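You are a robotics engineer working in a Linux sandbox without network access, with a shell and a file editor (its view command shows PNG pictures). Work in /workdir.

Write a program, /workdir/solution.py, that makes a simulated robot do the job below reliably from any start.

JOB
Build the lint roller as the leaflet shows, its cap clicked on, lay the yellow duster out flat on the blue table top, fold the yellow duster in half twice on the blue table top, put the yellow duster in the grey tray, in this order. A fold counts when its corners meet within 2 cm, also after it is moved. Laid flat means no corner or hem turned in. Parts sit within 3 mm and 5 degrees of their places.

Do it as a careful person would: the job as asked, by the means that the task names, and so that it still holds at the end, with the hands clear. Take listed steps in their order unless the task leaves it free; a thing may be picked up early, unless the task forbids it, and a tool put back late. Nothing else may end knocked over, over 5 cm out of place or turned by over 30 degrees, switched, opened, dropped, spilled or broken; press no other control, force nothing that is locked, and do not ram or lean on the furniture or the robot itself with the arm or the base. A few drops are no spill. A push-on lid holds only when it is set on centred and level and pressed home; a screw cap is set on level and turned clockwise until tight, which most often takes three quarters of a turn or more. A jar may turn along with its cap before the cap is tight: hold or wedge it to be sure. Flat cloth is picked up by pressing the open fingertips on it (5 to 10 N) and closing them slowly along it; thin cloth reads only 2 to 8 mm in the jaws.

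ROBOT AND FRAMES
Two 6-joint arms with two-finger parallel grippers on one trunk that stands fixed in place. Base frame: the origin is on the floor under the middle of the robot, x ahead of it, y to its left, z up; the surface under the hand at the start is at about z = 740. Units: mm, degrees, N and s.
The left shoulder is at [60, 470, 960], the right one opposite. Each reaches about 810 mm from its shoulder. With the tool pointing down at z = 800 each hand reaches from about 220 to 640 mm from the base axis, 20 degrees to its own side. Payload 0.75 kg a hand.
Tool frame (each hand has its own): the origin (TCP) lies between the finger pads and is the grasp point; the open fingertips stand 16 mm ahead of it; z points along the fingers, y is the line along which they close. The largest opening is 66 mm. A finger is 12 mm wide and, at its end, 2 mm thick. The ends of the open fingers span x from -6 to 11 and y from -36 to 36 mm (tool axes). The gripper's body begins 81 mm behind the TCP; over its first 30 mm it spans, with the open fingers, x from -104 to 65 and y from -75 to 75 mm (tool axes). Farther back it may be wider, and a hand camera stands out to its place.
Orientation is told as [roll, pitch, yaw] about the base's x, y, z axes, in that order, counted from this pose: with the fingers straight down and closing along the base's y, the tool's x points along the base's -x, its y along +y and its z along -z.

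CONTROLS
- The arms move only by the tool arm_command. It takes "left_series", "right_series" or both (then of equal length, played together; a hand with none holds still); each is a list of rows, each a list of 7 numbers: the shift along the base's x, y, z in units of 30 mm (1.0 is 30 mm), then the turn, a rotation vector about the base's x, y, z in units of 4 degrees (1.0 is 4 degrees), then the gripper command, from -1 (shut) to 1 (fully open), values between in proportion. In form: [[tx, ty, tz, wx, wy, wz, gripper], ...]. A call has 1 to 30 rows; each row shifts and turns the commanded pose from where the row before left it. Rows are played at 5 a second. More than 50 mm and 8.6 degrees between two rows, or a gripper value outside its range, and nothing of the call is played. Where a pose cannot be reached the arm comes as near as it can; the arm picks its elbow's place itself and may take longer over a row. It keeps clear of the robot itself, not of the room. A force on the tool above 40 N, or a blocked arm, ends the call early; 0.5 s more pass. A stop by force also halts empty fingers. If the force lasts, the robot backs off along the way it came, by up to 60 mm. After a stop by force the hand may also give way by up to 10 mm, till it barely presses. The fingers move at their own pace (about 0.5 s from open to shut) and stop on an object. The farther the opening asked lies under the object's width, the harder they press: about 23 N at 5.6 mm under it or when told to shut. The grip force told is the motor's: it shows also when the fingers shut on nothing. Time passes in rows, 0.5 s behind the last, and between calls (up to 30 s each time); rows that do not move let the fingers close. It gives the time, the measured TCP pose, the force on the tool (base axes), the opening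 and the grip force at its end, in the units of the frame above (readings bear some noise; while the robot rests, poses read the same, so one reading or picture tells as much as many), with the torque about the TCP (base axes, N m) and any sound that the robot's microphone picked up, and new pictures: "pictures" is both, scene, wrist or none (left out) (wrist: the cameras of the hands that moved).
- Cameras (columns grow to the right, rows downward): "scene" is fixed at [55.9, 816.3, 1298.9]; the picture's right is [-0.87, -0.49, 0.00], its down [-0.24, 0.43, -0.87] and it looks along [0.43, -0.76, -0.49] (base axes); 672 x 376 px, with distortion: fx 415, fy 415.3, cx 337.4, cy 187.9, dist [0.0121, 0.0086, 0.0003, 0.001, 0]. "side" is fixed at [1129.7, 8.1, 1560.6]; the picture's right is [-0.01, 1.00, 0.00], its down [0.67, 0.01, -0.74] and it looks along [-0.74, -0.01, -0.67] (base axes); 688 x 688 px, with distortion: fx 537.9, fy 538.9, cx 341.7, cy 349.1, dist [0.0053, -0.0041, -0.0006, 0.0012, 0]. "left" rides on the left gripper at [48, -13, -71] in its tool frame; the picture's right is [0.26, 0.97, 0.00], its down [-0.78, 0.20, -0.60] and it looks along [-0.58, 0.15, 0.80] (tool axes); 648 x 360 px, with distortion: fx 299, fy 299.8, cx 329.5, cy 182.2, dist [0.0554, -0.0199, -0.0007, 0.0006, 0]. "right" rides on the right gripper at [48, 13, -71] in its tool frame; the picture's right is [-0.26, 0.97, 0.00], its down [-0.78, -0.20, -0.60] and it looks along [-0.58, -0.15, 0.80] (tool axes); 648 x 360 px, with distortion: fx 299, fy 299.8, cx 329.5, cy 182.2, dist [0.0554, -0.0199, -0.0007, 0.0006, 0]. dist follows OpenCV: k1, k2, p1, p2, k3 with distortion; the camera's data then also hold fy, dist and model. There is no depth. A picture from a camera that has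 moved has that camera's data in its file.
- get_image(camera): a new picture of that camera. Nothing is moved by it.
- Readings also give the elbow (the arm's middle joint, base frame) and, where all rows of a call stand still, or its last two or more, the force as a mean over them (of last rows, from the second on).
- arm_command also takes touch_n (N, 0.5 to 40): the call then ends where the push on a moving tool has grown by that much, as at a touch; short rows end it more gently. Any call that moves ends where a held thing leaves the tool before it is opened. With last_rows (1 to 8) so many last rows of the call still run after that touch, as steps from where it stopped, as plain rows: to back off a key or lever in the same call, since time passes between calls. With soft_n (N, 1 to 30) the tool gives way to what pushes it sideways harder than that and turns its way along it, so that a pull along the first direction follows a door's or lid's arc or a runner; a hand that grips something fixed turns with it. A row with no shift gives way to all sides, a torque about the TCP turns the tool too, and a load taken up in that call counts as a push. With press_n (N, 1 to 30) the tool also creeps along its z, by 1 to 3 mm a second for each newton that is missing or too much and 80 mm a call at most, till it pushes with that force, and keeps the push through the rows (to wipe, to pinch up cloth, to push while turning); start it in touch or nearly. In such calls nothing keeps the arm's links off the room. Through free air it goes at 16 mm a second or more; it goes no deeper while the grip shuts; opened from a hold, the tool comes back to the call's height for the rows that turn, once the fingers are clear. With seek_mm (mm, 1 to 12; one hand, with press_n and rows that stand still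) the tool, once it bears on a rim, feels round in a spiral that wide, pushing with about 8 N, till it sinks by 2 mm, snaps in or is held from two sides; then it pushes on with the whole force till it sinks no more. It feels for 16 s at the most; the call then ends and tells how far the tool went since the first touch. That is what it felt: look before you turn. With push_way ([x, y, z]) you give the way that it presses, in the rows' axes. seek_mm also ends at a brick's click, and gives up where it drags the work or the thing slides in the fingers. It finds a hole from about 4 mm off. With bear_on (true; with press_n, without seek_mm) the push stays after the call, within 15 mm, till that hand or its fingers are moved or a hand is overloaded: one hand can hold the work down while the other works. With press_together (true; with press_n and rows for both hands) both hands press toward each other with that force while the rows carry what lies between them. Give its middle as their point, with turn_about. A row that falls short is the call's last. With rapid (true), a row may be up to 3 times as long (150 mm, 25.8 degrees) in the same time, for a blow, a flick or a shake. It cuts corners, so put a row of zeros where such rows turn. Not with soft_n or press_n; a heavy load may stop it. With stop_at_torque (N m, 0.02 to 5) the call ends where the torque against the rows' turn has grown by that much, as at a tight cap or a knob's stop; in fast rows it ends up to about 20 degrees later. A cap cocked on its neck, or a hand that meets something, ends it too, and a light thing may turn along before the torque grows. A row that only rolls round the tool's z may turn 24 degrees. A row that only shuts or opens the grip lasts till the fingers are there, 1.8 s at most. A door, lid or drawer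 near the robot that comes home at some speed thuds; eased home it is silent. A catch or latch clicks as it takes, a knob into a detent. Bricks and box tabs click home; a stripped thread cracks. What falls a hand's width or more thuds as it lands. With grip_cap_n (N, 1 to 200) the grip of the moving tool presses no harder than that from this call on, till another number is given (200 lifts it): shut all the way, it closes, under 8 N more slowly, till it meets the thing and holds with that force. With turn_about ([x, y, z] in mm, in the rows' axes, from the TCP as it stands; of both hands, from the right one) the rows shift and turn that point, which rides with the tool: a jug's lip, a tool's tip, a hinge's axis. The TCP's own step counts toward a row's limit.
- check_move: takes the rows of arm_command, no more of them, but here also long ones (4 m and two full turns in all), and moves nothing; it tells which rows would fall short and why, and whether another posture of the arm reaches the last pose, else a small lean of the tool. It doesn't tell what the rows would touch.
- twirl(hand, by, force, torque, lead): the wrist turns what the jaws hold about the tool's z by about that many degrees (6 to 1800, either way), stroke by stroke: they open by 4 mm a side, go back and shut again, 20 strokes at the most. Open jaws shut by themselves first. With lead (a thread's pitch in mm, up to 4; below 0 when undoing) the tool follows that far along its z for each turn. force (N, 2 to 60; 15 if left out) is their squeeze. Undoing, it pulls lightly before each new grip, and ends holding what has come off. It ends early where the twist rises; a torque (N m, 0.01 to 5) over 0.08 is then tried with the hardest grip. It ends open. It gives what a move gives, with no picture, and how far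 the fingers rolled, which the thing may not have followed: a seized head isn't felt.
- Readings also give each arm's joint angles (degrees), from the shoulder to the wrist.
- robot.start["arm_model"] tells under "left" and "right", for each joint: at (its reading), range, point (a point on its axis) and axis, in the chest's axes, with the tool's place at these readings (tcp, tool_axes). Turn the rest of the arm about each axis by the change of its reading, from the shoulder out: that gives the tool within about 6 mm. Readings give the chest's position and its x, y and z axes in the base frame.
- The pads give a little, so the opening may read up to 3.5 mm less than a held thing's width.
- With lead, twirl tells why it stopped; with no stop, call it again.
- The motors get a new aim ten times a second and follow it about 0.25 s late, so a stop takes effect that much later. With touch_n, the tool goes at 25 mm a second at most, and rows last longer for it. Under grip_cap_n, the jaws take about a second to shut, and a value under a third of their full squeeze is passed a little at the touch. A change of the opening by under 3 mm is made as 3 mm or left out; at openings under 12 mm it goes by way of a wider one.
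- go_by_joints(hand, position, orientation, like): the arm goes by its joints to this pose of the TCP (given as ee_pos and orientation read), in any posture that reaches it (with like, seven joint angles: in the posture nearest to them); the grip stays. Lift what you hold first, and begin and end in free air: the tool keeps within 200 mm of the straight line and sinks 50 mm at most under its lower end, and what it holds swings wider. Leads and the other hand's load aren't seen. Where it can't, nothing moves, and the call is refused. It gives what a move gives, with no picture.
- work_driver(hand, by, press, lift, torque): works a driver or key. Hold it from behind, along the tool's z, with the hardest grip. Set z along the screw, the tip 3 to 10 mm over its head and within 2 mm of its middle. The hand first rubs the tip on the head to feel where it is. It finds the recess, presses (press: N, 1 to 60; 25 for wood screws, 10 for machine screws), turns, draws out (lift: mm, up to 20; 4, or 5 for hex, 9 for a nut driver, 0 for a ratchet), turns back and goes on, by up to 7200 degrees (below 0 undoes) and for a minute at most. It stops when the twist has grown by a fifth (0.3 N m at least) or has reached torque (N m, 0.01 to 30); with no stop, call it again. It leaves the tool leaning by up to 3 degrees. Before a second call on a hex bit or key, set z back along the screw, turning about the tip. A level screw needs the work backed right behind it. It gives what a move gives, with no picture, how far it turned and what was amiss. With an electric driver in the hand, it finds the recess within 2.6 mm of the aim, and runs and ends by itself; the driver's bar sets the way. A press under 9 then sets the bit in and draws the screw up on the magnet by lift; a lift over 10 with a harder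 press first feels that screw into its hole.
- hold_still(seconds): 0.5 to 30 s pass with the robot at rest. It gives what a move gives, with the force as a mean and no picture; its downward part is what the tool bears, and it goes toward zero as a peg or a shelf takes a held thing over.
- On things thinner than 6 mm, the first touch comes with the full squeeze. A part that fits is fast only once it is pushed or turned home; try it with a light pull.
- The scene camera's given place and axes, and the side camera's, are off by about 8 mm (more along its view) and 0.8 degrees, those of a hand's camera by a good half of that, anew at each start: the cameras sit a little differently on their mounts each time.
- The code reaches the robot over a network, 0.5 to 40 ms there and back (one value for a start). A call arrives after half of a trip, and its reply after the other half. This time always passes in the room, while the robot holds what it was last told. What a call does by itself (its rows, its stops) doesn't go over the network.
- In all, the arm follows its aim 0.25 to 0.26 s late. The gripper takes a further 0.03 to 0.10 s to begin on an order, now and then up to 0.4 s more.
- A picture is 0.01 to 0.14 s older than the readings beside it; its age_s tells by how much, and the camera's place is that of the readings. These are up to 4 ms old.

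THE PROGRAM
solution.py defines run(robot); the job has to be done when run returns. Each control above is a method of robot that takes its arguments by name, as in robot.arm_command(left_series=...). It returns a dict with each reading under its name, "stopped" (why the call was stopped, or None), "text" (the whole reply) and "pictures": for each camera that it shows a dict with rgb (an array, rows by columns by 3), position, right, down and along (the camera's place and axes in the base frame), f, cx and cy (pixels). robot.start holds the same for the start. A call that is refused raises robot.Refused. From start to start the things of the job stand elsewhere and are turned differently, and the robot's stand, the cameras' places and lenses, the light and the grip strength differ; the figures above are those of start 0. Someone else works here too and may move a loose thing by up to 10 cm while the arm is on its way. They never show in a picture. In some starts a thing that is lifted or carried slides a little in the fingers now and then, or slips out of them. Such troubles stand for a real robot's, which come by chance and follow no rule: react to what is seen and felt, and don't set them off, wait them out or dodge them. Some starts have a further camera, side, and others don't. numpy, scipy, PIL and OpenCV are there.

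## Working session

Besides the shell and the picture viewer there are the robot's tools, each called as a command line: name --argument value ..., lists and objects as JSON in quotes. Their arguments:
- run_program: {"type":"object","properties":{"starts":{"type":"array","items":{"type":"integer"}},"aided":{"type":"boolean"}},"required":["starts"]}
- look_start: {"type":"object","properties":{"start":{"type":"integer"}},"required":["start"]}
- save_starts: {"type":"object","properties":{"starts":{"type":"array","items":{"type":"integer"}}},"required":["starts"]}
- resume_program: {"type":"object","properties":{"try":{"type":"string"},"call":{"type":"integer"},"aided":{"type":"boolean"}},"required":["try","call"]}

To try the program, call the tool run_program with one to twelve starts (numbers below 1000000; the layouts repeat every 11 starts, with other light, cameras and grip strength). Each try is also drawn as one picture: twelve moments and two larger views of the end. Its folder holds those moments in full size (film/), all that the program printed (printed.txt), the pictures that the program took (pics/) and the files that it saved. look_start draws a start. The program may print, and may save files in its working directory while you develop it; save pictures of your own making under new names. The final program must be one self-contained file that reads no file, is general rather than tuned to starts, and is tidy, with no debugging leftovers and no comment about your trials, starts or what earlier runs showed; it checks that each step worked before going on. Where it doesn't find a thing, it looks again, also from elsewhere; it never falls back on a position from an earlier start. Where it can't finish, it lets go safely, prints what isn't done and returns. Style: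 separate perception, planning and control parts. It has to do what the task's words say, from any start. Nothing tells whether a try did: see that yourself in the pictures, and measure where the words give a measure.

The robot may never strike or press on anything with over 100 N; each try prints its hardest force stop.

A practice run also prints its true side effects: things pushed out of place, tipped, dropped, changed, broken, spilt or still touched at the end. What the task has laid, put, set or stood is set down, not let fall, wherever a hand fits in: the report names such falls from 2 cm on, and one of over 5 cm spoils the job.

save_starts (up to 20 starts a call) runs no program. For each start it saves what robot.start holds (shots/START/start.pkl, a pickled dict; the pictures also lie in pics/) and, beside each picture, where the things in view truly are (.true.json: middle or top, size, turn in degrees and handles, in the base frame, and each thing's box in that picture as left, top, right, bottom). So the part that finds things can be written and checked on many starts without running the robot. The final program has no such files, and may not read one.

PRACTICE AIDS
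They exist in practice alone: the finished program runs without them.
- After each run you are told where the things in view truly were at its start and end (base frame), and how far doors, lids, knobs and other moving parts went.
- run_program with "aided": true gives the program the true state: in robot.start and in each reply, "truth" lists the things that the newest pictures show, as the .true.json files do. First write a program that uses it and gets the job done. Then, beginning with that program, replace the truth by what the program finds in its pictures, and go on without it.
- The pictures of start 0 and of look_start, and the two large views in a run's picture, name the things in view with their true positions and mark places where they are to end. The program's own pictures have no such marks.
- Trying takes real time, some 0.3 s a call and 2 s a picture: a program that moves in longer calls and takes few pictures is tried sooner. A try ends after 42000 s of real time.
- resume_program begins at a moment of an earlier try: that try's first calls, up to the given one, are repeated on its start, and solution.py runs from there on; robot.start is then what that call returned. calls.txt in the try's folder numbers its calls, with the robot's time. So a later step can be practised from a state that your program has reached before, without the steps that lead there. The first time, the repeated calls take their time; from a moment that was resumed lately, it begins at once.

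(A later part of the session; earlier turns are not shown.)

```bash
cd /workdir && cat src/d_cloth.py src/e_planning.py
```

```text
# ======================================================================================
# Perception: the duster
# ======================================================================================

CLOTH_SIZE = 350.0
CLOTH_Z = TABLE_Z + 1.5
CLOTH_AREA = (150, -660), (790, 440)
# Red lines divide the duster into six strips each way, so one of them runs along its middle.
LINE_SPACING = CLOTH_SIZE / 6


class Silhouette:
    """Where the views show the duster over the table; what any of them shows bare is left out."""

    def __init__(self, views, low, high, pitch, z=CLOTH_Z):
        grid = level_grid(low, high, z, pitch)
        self.low, self.pitch = grid[0, 0, :2], pitch
        cloth, bare = np.zeros((2, *grid.shape[:2]), np.float32)
        for view in views:
            pixels, yellow = view.project(grid), view.colours["yellow"]
            cloth = np.maximum(cloth, view.sample(yellow * view.free, pixels))
            bare = np.maximum(bare, view.sample((1 - yellow) * view.free * np.maximum(
                view.colours["table"], view.colours["lit"]), pixels))
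        mask = cv2.morphologyEx(((cloth > 0.5) & (bare < 0.5)).astype(np.uint8), cv2.MORPH_OPEN, np.ones((2, 2)))
        contours = cv2.findContours(mask, cv2.RETR_EXTERNAL, cv2.CHAIN_APPROX_NONE)[0]
        contour = max(contours, key=cv2.contourArea, default=np.zeros((1, 1, 2), np.int32))
        self.mask = cv2.drawContours(np.zeros_like(mask), [contour], 0, 1, -1)
        self.depth = pitch * (cv2.distanceTransform(self.mask, cv2.DIST_L2, 5) - 0.5)
        self.area = pitch ** 2 * cv2.contourArea(contour)
        columns, rows = contour[:, 0].T
        self.rim = grid[rows, columns, :2]
        # Where the rim has no bare table next to it, the duster may go on out of sight.
        size = 2 * int(np.ceil(5 / pitch)) + 1
        self.sure = cv2.dilate(bare, np.ones((size, size), np.uint8))[rows, columns] > 0.5
        self.views,self.grid=views,grid #D

    def inside(self, points):
        """How far the points lie within the rim."""
        cells = ((points - self.low) / self.pitch).astype(np.float32).reshape(len(points), -1, 2)
        return cv2.remap(self.depth, cells[..., 1], cells[..., 0], cv2.INTER_LINEAR).reshape(points.shape[:-1])

    def centre(self):
        return self.low + self.pitch * np.argwhere(self.mask).mean(0)

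    def tip(self, way):
        """The point of the rim that lies farthest along a direction."""
        return self.rim[(self.rim @ way).argmax()]

    def corners(self):
        """The corners, counterclockwise, of the four straight lines that fit the rim best."""
        corners = cv2.boxPoints(cv2.minAreaRect(self.rim.astype(np.float32))).astype(float)
        corners = corners[np.argsort([heading(corner - corners.mean(0)) for corner in corners])]
        for reach in (25, 10, 5):
            lines = []
            for a, b in zip(corners, np.roll(corners, -1, 0)):
                share = (self.rim - a) @ (b - a) / norm(b - a) ** 2
                points = self.rim[self.sure & (distance_to_segment(self.rim, a, b) < reach) & (np.abs(share - 0.5) < 0.46)]
                points = points if len(points) > 10 else np.array([a, b])
                dx, dy, x, y = cv2.fitLine(points.astype(np.float32), cv2.DIST_HUBER, 1.0, 0.01, 0.01).ravel()
                lines.append([dy, -dx, dx * y - dy * x])
            meets = np.cross(np.roll(lines, 1, 0), lines)
            if np.abs(meets[:, 2]).min() < 0.5:
                break
            corners = meets[:, :2] / meets[:, 2:]
        return corners


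def sides_of(corners):
    return norm(np.roll(corners, -1, 0) - corners)


def rim_faults(silhouette, corners):
    """How far the worst corner is cut off, and how far the rim strays from the sides between the corners."""
    rim = silhouette.rim[silhouette.sure]
    stray = np.min([distance_to_segment(rim, a, b) for a, b in zip(corners, np.roll(corners, -1, 0))], 0)
    return max(norm(rim - corner).min() for corner in corners), np.percentile(stray, 99)


def side_along(corners, direction):
    """The side of a rectangle, as a vector, that points most nearly in a direction."""
    return max(np.roll(corners, -1, 0) - corners, key=lambda side: unit(side) @ direction)


def cloth_pixels(view, place, azimuth, alongs, acrosses):
    """The pixels of a grid on the cloth round a place: rows along the azimuth, columns across it."""
    points = place + alongs[:, None, None] * toward(azimuth) + acrosses[:, None] * toward(azimuth + 90)
    return view.project(np.insert(points, 2, CLOTH_Z, 2))


def find_edge(view, place, azimuth):
    """How far from a place, along the azimuth, the duster begins; None if that doesn't show."""
    alongs = np.arange(-45, 20, 0.5)
    pixels = cloth_pixels(view, place, azimuth, alongs, np.arange(-12.0, 13))
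    steps = view.sample((2 * view.colours["yellow"] - 1) * view.free, pixels).mean(1)
    edge = np.cumsum(steps).argmin()
    return alongs[edge] if steps[:edge].sum() < -5 and steps[edge:].sum() > 10 else None


def line_strength(view, place, azimuth, alongs, acrosses):
    """How clearly a red line runs along the azimuth at each of the offsets across it."""
    redness = np.log((view.smooth[..., 0] + 8) / (view.smooth[..., 1] + 8))
    pixels = [cloth_pixels(view, place, azimuth, alongs, acrosses + side) for side in (0, -5, 5)]
    here, *beside = (view.sample(redness, p) for p in pixels)
    weight = np.min([view.sample(view.colours["yellow"] * view.free, p) for p in pixels], 0)
    ridge = (here - 0.25 * np.min(beside, 0) - 0.75 * np.max(beside, 0)) * weight
    return np.convolve(ridge.sum(0) / np.maximum(weight.sum(0), 6), np.ones(5) / 5, "same")


def find_middle(view, place, azimuth):
    """How far across the azimuth the nearest red line lies from a place on the flat duster, or None."""
    offsets = np.arange(-26, 26.1, 0.5)
    strength = sum(share * line_strength(view, place, azimuth, np.arange(-6.0, 25), offsets + k * LINE_SPACING)
                   for k, share in ((-1, 0.2), (0, 0.6), (1, 0.2)))
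    LAST[0]=strength.max() #D
    return offsets[strength.argmax()] if strength.max() > 0.02 else None


def find_pinched_middle(view, place, azimuth):
    """The same for shut fingers that hide the middle line, as told by its two neighbours."""
    offsets = np.arange(20, 62, 0.5)
    strengths = [line_strength(view, place, azimuth, np.arange(-7.0, 8), side * offsets) for side in (1, -1)]
    LAST[:4]=[s.max() for s in strengths]+[offsets[s.argmax()] for s in strengths] #D
    if min(map(np.max, strengths)) < 0.02:
        return None
    return (offsets[strengths[0].argmax()] - offsets[strengths[1].argmax()]) / 2


# ======================================================================================
# Planning: room to move, routes and grasps
# ======================================================================================

def box_points(*spans, pitch=9.0):
    """Points on the faces of a box."""
    axes = [np.linspace(a, b, int(np.ceil((b - a) / pitch)) + 1) for a, b in spans]
    points = np.stack(np.meshgrid(*axes), -1).reshape(-1, 3)
    return points[np.any((points == points.min(0)) | (points == points.max(0)), 1)]


GRIPPER_POINTS = np.vstack([box_points(*spans) for spans in GRIPPER_BOXES])


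def finger_points(opening):
    rings = [np.stack([block, (block + block[[2, 3, 0, 1, 6, 7, 4, 5]]) / 2]) for block in finger_blocks(opening)]
    return np.vstack([np.linspace(ring[:, :4], ring[:, 4:], 6).reshape(-1, 3) for ring in rings])


def housing_points(arm):
    """The gripper without its fingers, in the tool frame."""
    return np.vstack([GRIPPER_POINTS, box_points((43, 66), (-11, 11), (-95, -73)) + [0, 13 * arm.side, 0]])


def body_points(body):
    return body.pose.to_world([at_height(radius * toward(angle), z)
                               for radius, bottom, top, _ in SHAPES[body.name].prisms
                               for z in np.linspace(bottom, top, int((top - bottom) / 10) + 2)
                               for angle in range(0, 360, 20)])


def distance_to(body, points):
    local = body.pose.to_local(points)
    from_axis, distances = norm(local[:, :2]), []
    for radius, bottom, top, _ in SHAPES[body.name].prisms:
        gaps = np.column_stack([from_axis - radius, np.maximum(bottom - local[:, 2], local[:, 2] - top)])
        distances.append(norm(np.maximum(gaps, 0)) + np.minimum(gaps.max(1), 0))
    return np.min(distances, 0)


class Scene:
    """What is known to stand on the table, and where the arms are."""

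    def __init__(self):
        self.bodies = {}
        self.leaflet = self.tray = self.front = None
        self.arms = {}

    def blocks(self):
        """The corners of convex blocks round the standing parts and the leaflet."""
        blocks = [body_points(body) for body in self.bodies.values()]
        if self.leaflet is not None:
            depth, width, height = LEAFLET_SIZE
            blocks.append(self.leaflet.to_world(np.vstack([
                np.linspace([x, -width / 2, z], [x, width / 2, z], 12) for x, z in ((0, 0), (depth, 0), (depth, height))])))
        return blocks

    def distance(self, points, skip=()):
        """How far each point is from the nearest obstacle other than the table."""
        x, _, z = points.T
        distances = [np.maximum.reduce([x - 177, z - 835, 780 - z])]
        distances += [distance_to(body, points) for name, body in self.bodies.items() if name not in skip]
        if self.leaflet is not None:
            x, y, z = self.leaflet.to_local(points).T
            cos, sin = toward(LEAFLET_LEAN)
            distances.append(np.maximum.reduce([z * sin - x * cos, x - LEAFLET_SIZE[0],
                                                np.abs(y) - LEAFLET_SIZE[1] / 2, z - LEAFLET_SIZE[2]]))
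        if self.tray is not None and "tray" not in skip:
            x, y, z = self.tray.to_local(points).T
            distances.append(np.maximum(np.maximum(np.abs(x), np.abs(y)) - TRAY_SIZE / 2, z))
        return np.min(distances, 0)

    def in_tray(self, points, margin):
        """Whether all points lie within the tray's outline, and by a margin."""
        local = self.tray.to_local([at_height(point, TRAY_RIM) for point in points])
        return np.abs(local).max() < TRAY_SIZE / 2 - margin

    def room(self, arm, pose, points, skip=()):
        """The least room around the arm at a pose; points are the hand's, in the tool frame."""
        elbow, wrist, _ = arm.links(arm.joints(pose))
        points, forearm = pose.to_world(points), np.linspace(elbow, wrist, 12)
        rooms = [self.distance(points, skip).min(), points[:, 2].min() - TABLE_Z + 20,
                 self.distance(forearm, skip).min() - 40]
        for hand, capsules in self.arms.items():
            for a, b, radius in capsules if hand != arm.hand else ():
                rooms += [distance_to_segment(points[::4], a, b).min() - radius,
                          distance_to_segment(forearm, a, b).min() - radius - 45]
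        return min(rooms)


def hand_points(arm, opening, held=None):
    """Points all over the hand and the body that it holds, in the tool frame."""
    return np.vstack([housing_points(arm), finger_points(opening)] + ([body_points(held)] if held else []))


def straight(start, goal, pace=38.0, turn=6.2):
    """The poses along the straight way to a goal, one for each row."""
    step = start.step_to(goal)
    count = int(np.ceil(max(norm(step[:3]) / pace, norm(step[3:]) / turn, 1e-3)))
    return [between(start, goal, share) for share in np.arange(1, count + 1) / count]


def by_joints(arm, start, goal, pace=40.0):
    """The poses along an even turn of all joints to a goal, one for each row."""
    first, last = arm.joints(start), arm.joints(goal)
    fine = [arm.pose(q) for q in np.linspace(first, last, 9)]
    steps = np.array([a.step_to(b) for a, b in zip(fine, fine[1:])])
    count = int(np.ceil(8 * max(norm(steps[:, :3]).max() / pace, norm(steps[:, 3:]).max() / 6.2, 1e-3)))
    return [arm.pose(q) for q in np.linspace(first, last, count + 1)[1:]]


def raised(arm, pose, z):
    """A pose straight above the given one, at the height z or as near to it as the arm gets."""
    for height in np.arange(z, pose.p[2], -15.0):
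        higher = Pose(at_height(pose.p, height), pose.R)
        if arm.leeway(higher) > 0:
            return higher
    return pose


def plan_route(scene, arm, start, goal, points, pace=40.0):
    """The lowest way between two poses that keeps clear of things, or else the clearest one."""
    wanted = min(30, *(scene.room(arm, pose, points) - 3 for pose in (start, goal)))
    best = -np.inf, None
    for z in (0, 860, 920, 980, 1030, 1080, 1130):
        first, last = raised(arm, start, z), raised(arm, goal, z)
        middle = by_joints(arm, first, last, pace)
        path = (straight(start, first, pace) if first is not start else []) + middle
        path += straight(last, goal, pace) if last is not goal else []
        checked = [start] + path
        checked += [between(a, b, 0.5) for a, b in zip(checked, path)]
        room = min(scene.room(arm, pose, points) for pose in checked)
        room = min(room - wanted, *(scene.room(arm, pose, points) - 25 for pose in middle[2:-2]), np.inf)
        if room >= 0:
            return path
        best = max(best, (room, path), key=lambda pair: pair[0])
    return best[1]


# How a part is held: the tool's point that its axis runs through, that point's height on the
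# part, the part's width there, the most that the fingers may press, and the leans to choose from.
Hold = namedtuple("Hold", "point height width squeeze leans")
HOLDS = {
    "ring": Hold((4, 0, 11), 7.5, 32.0, 200, (36, 42, 48)),
    "drum": Hold((2, 0, 4), 36.0, 35.5, 200, (30, 36, 44, 24)),
    "roll": Hold((2, 0, 4), 36.0, 47.0, 6, (33, 38, 45)),
    "cap": Hold((4, 0, 11), 12.0, 21.0, 200, (28, 36, 44, 20)),
    "cover": Hold((2, 0, 6), 40.0, 54.4, 12, (38, 44, 50)),
}
# The heights on the stand at which a part's foot clears everything, meets its guide and is seated,
# what guides it, and the tilt at which a sleeve is hooked over that guide.
Seat = namedtuple("Seat", "clear entry home guide tilt")
SEATS = {
    "ring": Seat(213.4, 213.4, 101.2, "handle", 0),
    "drum": Seat(213.4, 213.4, 113.2, "handle", 0),
    "roll": Seat(213.4, 201.2, 101.2, "drum", 12),
    "cap": Seat(213.4, 213.4, 201.8, "handle", 0),
    "cover": Seat(220.0, 204.5, 101.2, "roll", 0),
}
BACK_OFF = 75.0
HOVER = 25.0


def holding(body, azimuth, lean):
    """The tool's pose that holds an upright part."""
    hold, axes = HOLDS[body.name], tool_axes(azimuth, lean)
    return Pose(body.pose.p + hold.height * UP - axes @ hold.point, axes)


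def carrying(held, place, azimuth):
    """The tool's pose that brings a held body to a place, with the fingers toward the azimuth."""
    axes = TOOL_DOWN @ turn_between(held.pose.R[:, 2], -UP)
    axes = turn_between(UP, place.R[:, 2]) @ rot([0, 0, azimuth + 90 - heading(axes[:, 1])]) @ axes
< truncated lines 303-319 >
... = hand_points(arm, OPEN)
    room = min(scene.room(arm, pose, points, touched) for pose in poses) - 4
    if room < 0:
        return room
    return 18 + min(room, 16) + 0.3 * min(leeway, 15) - 0.1 * abs(arm.joints(poses[0])[5])


def plan_placing(scene, arm, held):
    """The rating of the best azimuth at which to lower a held part onto the stand, and that azimuth."""
    seat, options = SEATS[held.name], []
    built = ("stand", *PARTS[:PARTS.index(held.name)])
    for azimuth in range(-70, 31, 10):
        first, last = (carrying(held, on_stand(scene, height), azimuth) for height in (seat.clear + HOVER, seat.home))
        rating = rate(scene, arm, [last, backed_off(last), between(first, last, 0.5), first], built)
        options.append((rating - 0.1 * abs(azimuth + 15) * (rating > 0), azimuth))
    return max(options)


def plan_watching(scene, arm, azimuth):
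    """A pose from which the other hand's camera sees across a hand that works at the stand toward the azimuth."""
    options, points = [], hand_points(arm, OPEN)
    for across, distance, lean in product(azimuth + np.arange(60, 121, 10), range(170, 330, 30), (45, 35)):
        place = scene.bodies["stand"].pose.p[:2] - distance * toward(across)
        pose = Pose(at_height(place, 980 + 0.02 * distance * (45 - lean)), tool_axes(across, lean))
        lack = min(arm.leeway(pose) - 4, 0) + min(scene.room(arm, pose, points) - 30, 0)
        options.append((10 * lack - abs(across - azimuth - 90) - 0.3 * distance, pose))
    return max(options, key=lambda option: option[0])[1]


def plan_grasp(scene, arm, body):
    """The rating of the best pose in which to take a standing part to the stand, and that pose."""
    options, leans = [], HOLDS[body.name].leans
    for lean in leans:
        placing, _ = plan_placing(scene, arm, Body(body.name, holding(body, 0, lean).inverse() @ body.pose))
        for azimuth in np.arange(-136, 137, 8) + arm.outward(body.pose.p):
            grasp = holding(body, azimuth, lean)
            poses = [grasp, backed_off(grasp, BACK_OFF / 2), backed_off(grasp), grasp.shifted(70 * UP),
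                     grasp.shifted(140 * UP)]
            rating = rate(scene, arm, poses, [body.name]) + 5 * min(placing, 0)
            options.append((rating - 0.3 * abs(lean - leans[0]) * (rating > 0), grasp))
    return max(options, key=lambda option: option[0])


# ======================================================================================
# Planning: looking at, pinching and leading the duster
# ======================================================================================

# The fingers hide most of a hand camera's picture; its clear band lies this far ahead of the tool's z.
BAND = 17
PINCH_OPENING = 44.0
LEANS = (0, 6, -6, 12, -12, 18, -18, 24, -24, 28, 32, 36, 40, 45)
SIDES = {"left": 1, "right": -1}


def plan_gaze(scene, arm, target, distance, azimuth):
    """A pose whose camera has a point of the table in its clear band, from as straight above as it can."""
    options, points = [], hand_points(arm, OPEN)
    for slant, turn in product(range(0, 61, 5), (0, -25, 25, -50, 50)):
        axes = tool_axes(azimuth + turn, slant - BAND)
        camera = at_height(target, TABLE_Z) - distance * tool_axes(azimuth + turn, slant)[:, 2]
        options.append((slant + 0.6 * abs(turn), Pose(camera - axes @ arm.mount.p, axes)))
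    for _, pose in sorted(options, key=lambda option: option[0]):
        if arm.at_ease(pose) and arm.leeway(pose) > 3 and scene.room(arm, pose, points) > 25:
            return pose
    return None


def suits(scene, arm, pose):
    """Whether the hand can come down to a pose on the table with its fingers open for a pinch."""
    skip = ["tray"] if scene.in_tray([pose.to_world(TIPS)], 50) else []
    poses = pose, pose.shifted(40 * UP)
    return (all(arm.at_ease(pose) and arm.leeway(pose) > 3 for pose in poses)
            and all(scene.room(arm, pose, hand_points(arm, PINCH_OPENING), skip) > 6 for pose in poses))


def plan_stance(scene, arm, place, azimuth, leans=LEANS):
    """The tool's pose with the first of the leans at which both fingertips can stand at a place, or None."""
    poses = (tips_at(at_height(place, TABLE_Z), tool_axes(azimuth, lean)) for lean in leans)
    return next((pose for pose in poses if suits(scene, arm, pose)), None)


def lean_of(pose):
    return np.degrees(np.arccos(np.clip(-pose.R[2, 2], -1, 1)))


def plan_pinch(scene, arm, silhouette, tip, azimuths):
    """The tool's pose that pinches the cloth as near to a tip of it as there is room for, or None.

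    Both fingertips are to stand on the cloth; where it is narrow, they may stand astride of it.
    """
    offsets = np.moveaxis(np.mgrid[-70:71:2.0, -70:71:2.0], 0, -1).reshape(-1, 2)
    costs = []
    for azimuth in azimuths:
        feet = np.array([x * toward(azimuth) + y * (PINCH_OPENING / 2 + 1) * toward(azimuth + 90)
                         for y in (0, -1, 1) for x in (-4, 4)])
        depths = silhouette.inside(tip + offsets[:, None] + feet)
        margin, astride = depths.min(1), np.where(depths[:, :2].min(1) > 5, 50, np.inf)
        costs.append(norm(offsets) + np.where(margin < 2, astride, 4 * np.maximum(6 - margin, 0)))
    turns = np.abs(np.subtract.outer(azimuths, azimuths))
    costs = np.array(costs) + 0.03 * np.abs(azimuths - np.mean(azimuths))[:, None]
    best_cost, best = np.inf, None
    for _ in range(150):
        turn, spot = np.unravel_index(costs.argmin(), costs.shape)
        if costs[turn, spot] >= best_cost:
            break
        pose = plan_stance(scene, arm, tip + offsets[spot], azimuths[turn])
        if pose is not None and costs[turn, spot] + 0.25 * lean_of(pose) < best_cost:
            best_cost, best = costs[turn, spot] + 0.25 * lean_of(pose), pose
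        costs[np.ix_(turns[turn] < 15, norm(offsets - offsets[spot]) < 5)] = np.inf
    return best


def within_reach(arm, point, axes):
    """The tool's pose with its tips at a point, tipped outward from the axes no more than the reach asks."""
    side = at_height(toward(arm.outward(point) - 90), 0)
    low, high = 0.0, 85 - lean_of(Pose(point, axes))
    if arm.at_ease(tips_at(point, axes)):
        return tips_at(point, axes)
    for _ in range(9):
        tilt = (low + high) / 2
        low, high = (low, tilt) if arm.at_ease(tips_at(point, rot(tilt * side) @ axes)) else (tilt, high)
    return tips_at(point, rot(high * side) @ axes)


def given_room(scene, arm, stop, way):
    """A stop of the shut fingers, moved along a way by as little as keeps the hand clear of the things on the table."""
    scene, points = copy(scene), hand_points(arm, 4)
    scene.arms = {}
    return max((stop.shifted(by * way) for by in range(0, 61, 10)),
               key=lambda moved: min(scene.room(arm, within_reach(arm, *moved), points), 18) - 0.05 * norm(moved.p - stop.p))


def plan_lead(arms, starts, stops, pace):
    """Paths on which the hands' tips go in step from stop to stop; a stop is a pose of the tips."""
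    fine = {hand: [starts[hand]] for hand in stops}
    lasts = {hand: Pose(starts[hand].to_world(TIPS), starts[hand].R) for hand in stops}
    for goals in zip(*stops.values()):
        goals = dict(zip(stops, goals))
        count = max(len(straight(lasts[hand], goals[hand], 4, 1)) for hand in stops)
        for hand, share in product(stops, np.arange(1, count + 1) / count):
            fine[hand].append(within_reach(arms[hand], *between(lasts[hand], goals[hand], share)))
        lasts = goals
    steps = np.array([[a.step_to(b) for a, b in zip(path, path[1:])] for path in fine.values()])
    rows = np.r_[0, np.cumsum(np.maximum(norm(steps[..., :3]) / pace, norm(steps[..., 3:]) / 5.5).max(0))]
    picked = np.interp(np.linspace(0, rows[-1], int(rows[-1]) + 2)[1:], rows, np.arange(len(rows)))
    return {hand: [between(path[int(k)], path[int(np.ceil(k))], k % 1) for k in picked] for hand, path in fine.items()}


# The free square of the table: the x of its near side and the y of its middle.
Ground = namedtuple("Ground", "near middle")


def plan_ground(scene):
    """The square beside the tray that leaves the most room to the tray and to the other things."""
    near, first = max(scene.front + 20, 226), scene.tray.p[1] + (TRAY_SIZE + CLOTH_SIZE) / 2
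    square = box_points((near, near + CLOTH_SIZE), (-CLOTH_SIZE / 2, CLOTH_SIZE / 2), (CLOTH_Z, CLOTH_Z))

    def crowding(gap):
        others = scene.distance(square + [0, first + gap, 0], ["tray"]).min()
        return (40 - gap) ** 2 + (40 - np.clip(others, 0, 40)) ** 2

    return Ground(near, first + min(range(12, 39, 2), key=crowding))


class Line(namedtuple("Line", "centre angle span")):
    """A level line between the hands: its middle, its heading from the right hand to the left, and its length."""

    def end(self, hand):
        return self.centre + SIDES[hand] * self.span / 2 * toward(self.angle)

    def inward(self, hand):
        return self.angle + 90 * (1 + SIDES[hand])

    def azimuth(self, hand):
        """On a long line both hands face to the right, so that they can turn far; on a short one they face each other."""
        return self.inward("left" if self.span > 0.8 * CLOTH_SIZE else hand)

    def stops(self, way, steps):
        """For both hands, a stop for each step: a shift along the way and a height over the table."""
        lean = leans_apart(self.span)[0]
        return {hand: [Pose(at_height(self.end(hand) + shift * way, TABLE_Z + height), tool_axes(self.azimuth(hand), lean))
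                       for shift, height in steps] for hand in HANDS}


def leans_apart(span):
    """The leans that keep two hands apart that face each other over a span."""
    return [lean for lean in LEANS if toward(lean) @ [115, -112] < span / 2 - 32] or LEANS[-1:]


def line_through(ends):
    left, right = (ends[hand][:2] for hand in HANDS)
    return Line((left + right) / 2, heading(left - right), norm(left - right))


def swing(start, goal, height):
    """The stops on which the hands go level from one line to another, keeping their distance."""
    lines = [Line(*(a + share * (b - a) for a, b in zip(start, goal))) for share in np.linspace(0, 1, 9)[1:]]
    return {hand: [line.stops(toward(0), [(0, height)])[hand][0] for line in lines] for hand in HANDS}


def ramp(length):
    """The steps along which a duster that hangs from its fold is laid down.

    On the nearly level stretch its hems trail on the table, which turns back any corner that got tucked under.
    """
    return [(-length - 5, 200), (-length, 180), (-0.75 * length, 148), (-63 - 0.2 * length, 138), (0, 25)]


# How far the middle of the folded duster then lies behind the hands.
FOLD_TRAIL = CLOTH_SIZE / 4 - PINCH_OPENING / 2
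# The folded duster is carried by a flap of this width along its last fold.
FLAP = 30.0


def ease_of(scene, arms, stops):
    """How well both hands get through their stops: the least of their room and leeway, and their arms' distance."""
    worst = np.inf
    for places in zip(*stops.values()):
        poses = {hand: within_reach(arms[hand], *place) for hand, place in zip(stops, places)}
        scene.arms = {hand: arms[hand].capsules(pose) for hand, pose in poses.items()}
        for (hand, pose), place in zip(poses.items(), places):
            arm, tipped = arms[hand], norm(rotvec(pose.R @ place.R.T))
            worst = min(worst, scene.room(arm, pose, hand_points(arm, 10)[::3]) - 8, 2 * arm.leeway(pose) - 6, 60 - tipped)
    return worst


def plan_laying(scene, arms, span, turns, then):
    """How to lay down a duster that hangs from a fold between the hands, with its near half leading.

    Gives the fold's last place, the way to it and the ramp's steps; then tells whether the next step can follow.
    """
    scene, ground, options = copy(scene), plan_ground(scene), []
    for turn, length, x, y in product(turns, (260, 230, 200), range(70, 260, 10), range(-120, 121, 15)):
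        way, centre = toward(turn + 180), np.array([ground.near + x, ground.middle + y])
        line = Line(centre + FOLD_TRAIL * way, 90 + turn, span)
        cloth = centre + np.array([a * way + b * (span / 2 + 14) * toward(line.angle)
                                   for a in (100 - length, -90, 0, 90) for b in np.linspace(-1, 1, 7)])
        gap = min(scene.distance(np.insert(cloth, 2, CLOTH_Z, 1)).min(), cloth[:, 0].min() - scene.front + 15)
        strain = sum(max(norm(line.end(hand) - back * way - arms[hand].shoulder[:2]) - reach, 0) ** 2
                     for hand in HANDS for back, reach in ((0, 620), (length, 660)))
        if gap > 10:
            options.append((strain / 400 + max(30 - gap, 0) ** 2 / 8 + 0.4 * (260 - length) + 0.3 * abs(turn - turns[0])
                            + 0.03 * norm(centre - [ground.near + 130, -40]), line, way, ramp(length)))
    best, tried = (-np.inf, None), []
    for _, line, way, steps in sorted(options, key=lambda option: option[0]):
        scene.arms = {}
        if not any(norm(line.centre - old) < 8 for old in tried) and then(scene, line, way):
            ease = ease_of(scene, arms, line.stops(way, steps[1:]))
            best = max(best, (ease, (line, way, steps)), key=lambda pair: pair[0])
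            tried.append(line.centre)
        if best[0] > 0 or len(tried) > 60:
            break
    LAST[0]=max(best[0],-999) #D
    return best[1]


def plan_crease(scene, arms, line):
    """The poses in which both hands can pinch the ends of a line, or None."""
    scene, poses = copy(scene), {}
    scene.arms = {}
    for hand in HANDS:
        poses[hand] = plan_stance(scene, arms[hand], line.end(hand), line.azimuth(hand), leans_apart(line.span))
        if poses[hand] is None:
            return None
        scene.arms = {hand: arms[hand].capsules(poses[hand])}
    return poses


def middle_line(centre, side, margin):
    """The line between the hands that pinch a duster along one of its sides, a margin within its edges."""
    return Line(centre, heading(side * np.sign(side[1])), norm(side) - 2 * margin)


def plan_scoop(scene, arm, fold, inward):
    """The tool's pose with one fingertip on the folded duster and the other, lower, outside its fold; or None."""
    azimuth = heading(inward) - 90
    pose = tips_at(at_height(fold + (FLAP - PINCH_OPENING / 2) * inward, TABLE_Z),
                   rot(7 * at_height(toward(azimuth), 0)) @ tool_axes(azimuth, 0))
    return pose if suits(scene, arm, pose) else None


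def plan_trailing(arm, place, way, steps):
    """One hand's stops for steps along a way to a place; the fingers trail as much as the reach asks."""
    azimuth, stops = heading(way) + 90, []
    for shift, height in steps:
        point = at_height(place + shift * way, TABLE_Z + height)
        choices = [rot(tilt * at_height(toward(azimuth), 0)) @ tool_axes(azimuth, 0) for tilt in range(0, 46, 3)]
        stops.append(Pose(point, next((axes for axes in choices if arm.at_ease(tips_at(point, axes))), choices[-1])))
    return stops
```

```bash
cd /workdir && cat src/f_control.py src/c_scene.py src/g_survey.py; cat dev/cl.py; cat mk.sh lay.sh; cat dev/x_all.py
```

```text
# ======================================================================================
# Control
# ======================================================================================

class Rig:
    """Moves the hands to true poses and takes their pictures.

    Every move starts from where the tool is read to be, so the joints' lag never adds up.
    """

    # How far the command of each joint must turn back before friction lets the joint follow.
    DEAD_BAND = np.array([0.6, 0.9, 0.9, 0.1, 0.1, 0.1])

    def __init__(self, robot):
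        self.robot, self.reply = robot, robot.start
        self.arms = {hand: Arm(hand) for hand in HANDS}
        self.openings = {hand: OPEN if self.width(hand) > 60 else SHUT for hand in HANDS}
        self.ways = {hand: np.zeros(6) for hand in HANDS}
        self.held = dict.fromkeys(HANDS)
        self.heard = []
        self.scene = Scene()

    def pose(self, hand):
        return self.arms[hand].corrected(*self.arms[hand].reading(self.reply))

    def tips(self, hand):
        return self.pose(hand).to_world(TIPS)

    def width(self, hand):
        return self.reply[hand + "_grip_width"]

    def force(self, hand):
        return np.array(self.reply.get(hand + "_mean force", self.reply[hand + "_force"]))

    def _rows(self, hand, path, count, opening):
        arm = self.arms[hand]
        angles = [arm.joints(pose) - arm.offsets for pose in [self.pose(hand)] + list(path)]
        told, first_ways, turning = [arm.pose(angles[0])], self.ways[hand], angles[0]
        for q in angles[1:]:
            moved = np.abs(q - turning) > 0.04
            self.ways[hand] = np.where(moved, np.sign(q - turning), self.ways[hand])
            turning = np.where(moved, q, turning)
            told.append(arm.pose(q + (self.ways[hand] - first_ways) * self.DEAD_BAND / 2))
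        told += told[-1:] * (count - len(path))
        first, last = np.broadcast_to(self.openings[hand] if opening is None else opening, 2)
        self.openings[hand] = last
        return np.array([np.r_[(b.p - a.p) / 30, rotvec(b.R @ a.R.T) / 4, width / 33 - 1]
                         for a, b, width in zip(told, told[1:], np.linspace(first, last, count))])

    def play(self, paths, rest=1, opening=None, **options):
        """Lead the hands along their paths, one pose a row. Returns why it was stopped, if it was.

        opening is what the fingers go to: one width, or one for the first and one for the last row.
        """
        count = max(map(len, paths.values())) + rest
        rows = {hand: self._rows(hand, path, count, opening) for hand, path in paths.items()}
        # Rows that are longer than the robot takes are split.
        parts = 1 + int(max(max(norm(r[:, :3]).max() / 1.62, norm(r[:, 3:6]).max() / 2.1) for r in rows.values()))
        rows = {hand: np.repeat(r / np.r_[[parts] * 6, 1], parts, 0).tolist() for hand, r in rows.items()}
        for first in range(0, count * parts, 30):
            series = {hand + "_series": r[first:first + 30] for hand, r in rows.items()}
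            self.reply = self.robot.arm_command(**series, **options)
            self.heard.append(str(self.reply.get("heard", "")))
            if self.reply["stopped"]:
                break
        self.scene.arms = {hand: arm.capsules(self.pose(hand)) for hand, arm in self.arms.items()}
        return self.reply["stopped"]

    def move_all(self, goals, pace=40.0, **options):
        return self.play({hand: straight(self.pose(hand), goal, pace) for hand, goal in goals.items()}, **options)

    def move(self, hand, goal, pace=40.0, **options):
        return self.move_all({hand: goal}, pace, **options)

    def shift(self, hand, by, **options):
        return self.move(hand, self.pose(hand).shifted(by), **options)

    def grip(self, hands, opening, rest=2, **options):
        return self.play(dict.fromkeys(hands, []), rest, opening, **options)

    def travel(self, hand, goal, **options):
        """Go to a pose that may be far off, clear of the things on the table."""
        arm, held = self.arms[hand], self.held[hand]
        points = hand_points(arm, self.width(hand), held)
        path = plan_route(self.scene, arm, self.pose(hand), goal, points, 28.0 if held else 38.0)
        return self.play({hand: path}, **options)

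    def lead(self, stops, pace=25.0, **options):
        """Lead the tips of one or both hands in step through their stops."""
        paths = plan_lead(self.arms, {hand: self.pose(hand) for hand in stops}, stops, pace)
        r=self.play(paths, **options) #D
        for h in stops: #D
            if norm(self.tips(h)-stops[h][-1].p)>22: note('SHORT',h,self.tips(h),stops[h][-1].p,self.reply['text'][:200]) #D
        return r #D
        return self.play(paths, **options)

    def settle(self, hand, goal, within=1.0, tries=8):
        """Take up the joints' friction until the tool is at the goal."""
        for _ in range(tries):
            step = self.pose(hand).step_to(goal)
            if norm(step[:3]) < within and norm(step[3:]) < within:
                return
            self.move(hand, goal, rest=0)

    def look(self, hand, **options):
        """A picture of the hand's camera, once the arm is at rest."""
        self.play({hand: []}, pictures="wrist", **options)
        return View(self.arms[hand], self.reply["pictures"][hand], self.reply)


# ======================================================================================
# Perception: the things on the table
# ======================================================================================

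PARTS_AREA = (180, -250), (700, 560)
LEAFLET_SIZE = (195, 420, 265)
LEAFLET_LEAN = 36
TRAY_SIZE, TRAY_RIM, TRAY_FLOOR = 250, 770.0, 744.0


def find_parts(views, name, low, high, spread=(4, 4, 3, 1.5, 1.5, 1)):
    """The (view, fit) pairs that agree on where a standing thing is."""
    sightings = [(view, fit) for view in views for fit in find_standing(view, name, low, high, spread)
                 if fit.quality > 0.45]
    group = agreeing(sightings, 4.5 * spread[0])
    return group if any(fit.quality > 0.6 for _, fit in group) else []


def others_than(bodies, *names):
    return [body for name, body in bodies.items() if name not in names]


def sight(bodies, view, name):
    """A standing part as the view shows it at or near its known place, or None."""
    known = bodies[name]
    near = find_standing(view, name, known.pose.p[:2] - 60, known.pose.p[:2] + 60, (3, 3, 2, 1, 1, 1))
    guesses = [Body(name, known.pose.shifted([x, y, 0])) for x, y in product((0, -5, 5), repeat=2)]
    fits = [fit_body(view, body, (2, 2, 2, 0.7, 0.7, 1), 8, others_than(bodies, name))
            for body in guesses + [fit.body for fit in near if fit.quality > 0.4]]
    best = max(fits, key=lambda fit: fit.quality * (len(fit.match.points) >= 25))
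    note('sight',name,round(best.quality,2),len(best.match.points),best.body.pose.p-known.pose.p) #D
    if best.quality < 0.55 or len(best.match.points) < 25:
        return None
    return Body(name, Pose(best.body.pose.p, np.eye(3)))


def still_there(bodies, view, name):
    fit = fit_body(view, bodies[name], (2, 2, 1.5, 0.5, 0.5, 1), 4, others_than(bodies, name))
    return fit.quality > 0.6 and len(fit.match.points) >= 25


def fit_held(view, body, spread, others=(), search=True):
    """Fit a part in the fingers, which close along its y axis; it may have slid or turned between them."""
    def fit(x=0, z=0, turn=0, wider=0.0):
        return fit_body(view, body, spread + wider * np.array([1, 0, 1, 0, 2, 0]), 6 if search else 4, others,
                        flats=True, pivot=HOLDS[body.name].height, start=[x, 0, z, 0, turn, 0], swell=0.3)

    near = fit()
    if near.quality > 0.66 or not search:
        return near
    far = max((fit(*start, wider=6.0) for start in product((-6, 0, 6), (-12, -6, 0, 6), (-12, 0, 12))),
              key=lambda fit: fit.quality * (len(fit.match.points) > 0.7 * len(near.match.points)))
    return far if far.quality > max(near.quality + 0.12, 0.6) else near


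def contrast_map(views, colour, grid):
    """From 1 where the views show the colour at the grid's points to -1 where they show the table."""
    total, count = np.zeros(grid.shape[:2], np.float32), 0.5
    for view in views:
        pixels = view.project(grid)
        total += view.sample((view.colours[colour] - view.colours["table"]) * view.free, pixels)
        count = count + view.sample(view.free.astype(np.float32), pixels)
    return total / count


def find_patch(views, colour, low, high, z, inside, around, turns):
    """The pose at which a rectangle shows a colour and the rest of a larger one shows the table.

    The rectangles are (lowest x, highest x, half the width in y) in the pose's own frame.
    """
    pitch = 4.0
    grid = level_grid(low, high, z, pitch)
    contrast = contrast_map(views, colour, grid)
    offsets = np.moveaxis(np.mgrid[-62:63, -62:63], 0, -1) * pitch
    best = 0.45, None
    for turn in turns:
        x, y = offsets @ toward(turn), np.abs(offsets @ toward(turn + 90))
        core, whole = ((x > a) & (x < b) & (y < c) for a, b, c in (inside, around))
        kernel = core / core.sum() - (whole & ~core) / (whole & ~core).sum()
        score = cv2.filter2D(contrast, -1, kernel.astype(np.float32), borderType=cv2.BORDER_CONSTANT)
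        if score.max() > best[0]:
            best = score.max(), Pose(grid.reshape(-1, 3)[score.argmax()], rot([0, 0, turn]))
    return best[1]


def find_leaflet(views):
    """The middle of the foot of the leaflet's face, with x pointing away from the robot."""
    half = LEAFLET_SIZE[1] / 2
    return find_patch(views, "white", (380, -250), (850, 750), TABLE_Z,
                      (0, 30, half), (-30, 30, half + 20), range(-30, 31, 2))


def find_tray(views):
    """The middle of the tray at the height of its rim."""
    half = TRAY_SIZE / 2
    return find_patch(views, "grey", (150, -750), (750, -50), TRAY_RIM,
                      (-half, half, half), (-half - 25, half + 25, half + 25), range(-44, 45, 2))


def find_table_front(views):
    """The x at which the table begins."""
    grid = level_grid((140, -300), (420, 300), TABLE_Z, 2.0)
    table, seen = np.zeros((2, len(grid)))
    for view in views:
        pixels = view.project(grid)
        table += view.sample(view.colours["table"] * view.free, pixels).sum(1)
        seen += view.sample(view.free.astype(np.float32), pixels).sum(1)
    return grid[np.cumsum(table / np.maximum(seen, 1) - 0.25).argmin(), 0, 0]


# ======================================================================================
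# The job: looking round
# ======================================================================================

def looking(x, y, z, azimuth, lean):
    return Pose(np.array([x, y, z], float), tool_axes(azimuth, lean))


PARKED = {"left": looking(300, 470, 1080, 0, 0), "right": looking(300, -440, 1080, 0, 0)}
PART_VIEWS = {
    "left": [looking(330, 240, 1080, 0, 0), looking(370, 170, 1050, -10, -19), looking(320, 100, 1040, -50, -8),
             looking(370, 120, 1050, 55, -5), looking(370, 290, 1070, 0, -24), looking(380, 400, 1060, -25, -20),
             looking(430, 420, 1050, -95, 0), looking(280, 360, 1040, -15, 12)],
    "right": [looking(340, 0, 1050, 75, 15), looking(410, 0, 1010, 95, 18), looking(300, -20, 1010, 95, 5),
              looking(330, -60, 1060, 30, 5)],
}
TRAY_VIEWS = [looking(380, -300, 1080, 0, -15), looking(380, -420, 1080, 0, -20), looking(400, -280, 1070, -70, -10)]
SECOND_TRAY_VIEWS = [looking(430, -520, 1080, -40, -10), looking(470, -330, 1080, 0, 0), looking(400, -200, 1080, 0, -15)]
SECOND_VIEWS = [looking(450, 330, 1060, 0, -15), looking(430, 130, 1050, -30, 0), looking(330, 330, 1050, -100, -15),
                looking(330, 150, 1050, 70, -15), looking(350, 60, 1030, -60, 0)]


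def tour(rig, hand, poses):
    views = []
    for pose in poses:
        rig.travel(hand, pose)
        views.append(rig.look(hand))
    return views


def park(rig, hands=HANDS):
    for hand in hands:
        rig.travel(hand, PARKED[hand], opening=OPEN)


def locate_tray(rig):
    """Find the tray where it stands now."""
    views = []
    for poses in (TRAY_VIEWS, SECOND_TRAY_VIEWS):
        views += tour(rig, "right", poses)
        tray = find_tray(views)
        if tray is not None:
            note('tray',tray.p,round(heading(tray.R[:,0]))) #D
            rig.scene.tray = tray
            return
    raise Failure("can't find the tray")


def survey(rig):
    """Calibrate the arms and their cameras, and find everything on the table."""
    scene = rig.scene
    tray_views = tour(rig, "right", TRAY_VIEWS)
    views = tour(rig, "left", PART_VIEWS["left"])
    rig.travel("left", PARKED["left"])
    views += tour(rig, "right", PART_VIEWS["right"])
    rig.travel("right", PARKED["right"])
    for arm in rig.arms.values():
        if not any(calibrate_mount(view) for view in tray_views + views if view.arm is arm):
            print(f"The {arm.hand} camera keeps its nominal place: the fingers don't show well.")
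    for view in tray_views + views:
        view.refresh()
    sightings = {name: find_parts(views, name, *PARTS_AREA, spread=(10, 10, 10, 3, 3, 1)) for name in LOOKS}
    if min(map(len, sightings.values())) < 2:
        views += tour(rig, "left", SECOND_VIEWS)
        sightings = {name: find_parts(views, name, *PARTS_AREA, spread=(10, 10, 10, 3, 3, 1)) for name in LOOKS}
    if not sightings["stand"]:
        raise Failure("can't find the roller's handle")
    scene.bodies = calibrate_joints(rig.arms.values(), {name: pairs for name, pairs in sightings.items() if pairs})
    for view in tray_views + views:
        view.refresh()
    scene.leaflet, scene.tray = find_leaflet(views), find_tray(tray_views)
    scene.front = find_table_front(tray_views + views)


def duster(rig,cam='side',tag=''):
    rig.robot.get_image(camera='side' if 'side' in rig.robot.start['pictures'] else 'scene'); t=SPY[0].truth.get('duster')
    if t is None: note(tag); return np.zeros((4,3))
    note(tag,[[int(x) for x in c] for c in t['own_corners']],'open',t['lies_open'],'top',t['top_z'],{k:v for k,v in t.items() if k not in('name','centre','corners','top_z','own_corners','lies_open')} or '')
    return np.array(t['own_corners'])
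def START(): return int(os.getcwd().split('start')[-1])
def show(sil,tag,marks=(),corners=True):
    im=np.zeros((*sil.mask.shape,3),np.float32); w=np.zeros(sil.mask.shape,np.float32)
    for v in sil.views:
        px=v.project(sil.grid); ray=unit(sil.grid-v.camera.p); k=v.sample(v.free.astype(np.float32),px)*ray[...,2]**2
        better=k>w; im[better]=v.sample(v.smooth,px)[better]; w=np.maximum(w,k)
    s=2 if sil.pitch>=1 else 1
    im=cv2.resize((255*(im/255)**0.8).astype(np.uint8),None,fx=s,fy=s,interpolation=cv2.INTER_CUBIC); f=lambda p:tuple(int(round(u)) for u in ((np.asarray(p)[:2]-sil.low)/sil.pitch+.5)[::-1]*s)
    for p,k in zip(sil.rim[::3],sil.sure[::3]): im[f(p)[::-1][0]%im.shape[0],f(p)[::-1][1]%im.shape[1]]=(0,0,255) if k else (255,0,255)
    for p in marks: cv2.circle(im,f(p),3,(255,0,0),-1)
    if corners and 'duster' in SPY[0].truth:
        for p in SPY[0].truth['duster']['own_corners']: cv2.circle(im,f(p),5,(0,255,0),1)
    if sil.pitch>1.5 and sil.area>0:
        c=f(sil.centre()); im=cv2.getRectSubPix(im,(520,520),c)
    cv2.imwrite(f'sil_{SPY[0].n:03d}_{tag}.png',im[::-1,::-1,::-1])
def RUN(): return int(os.getcwd().split('/')[-1].split('_')[0])
def own(rig):
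    rig.robot.get_image(camera='side'); return np.array(SPY[0].truth['duster']['own_corners'])[:,:2]
LIMIT=4200
def budget():
    if time.time()-SPY[0].t0>LIMIT: raise Failure('dev time limit')
#!/bin/sh
cd /workdir && cat dev/cl.py "$1" > dev/_x.py && python3 build.py dev/_x.py && python3 -c "import ast;ast.parse(open('/workdir/solution.py').read())" && echo built
#!/bin/sh
cd /workdir; (echo "VARIANT=$1"; cat ${2:-dev/x_lay.py}) > dev/_v.py; ./mk.sh dev/_v.py
def main(rig,spy):
    try:
        for done in do_job(rig): note('DONE',done)
    except Failure: traceback.print_exc(limit=-2,file=sys.stdout)
    clear_hands(rig)
```

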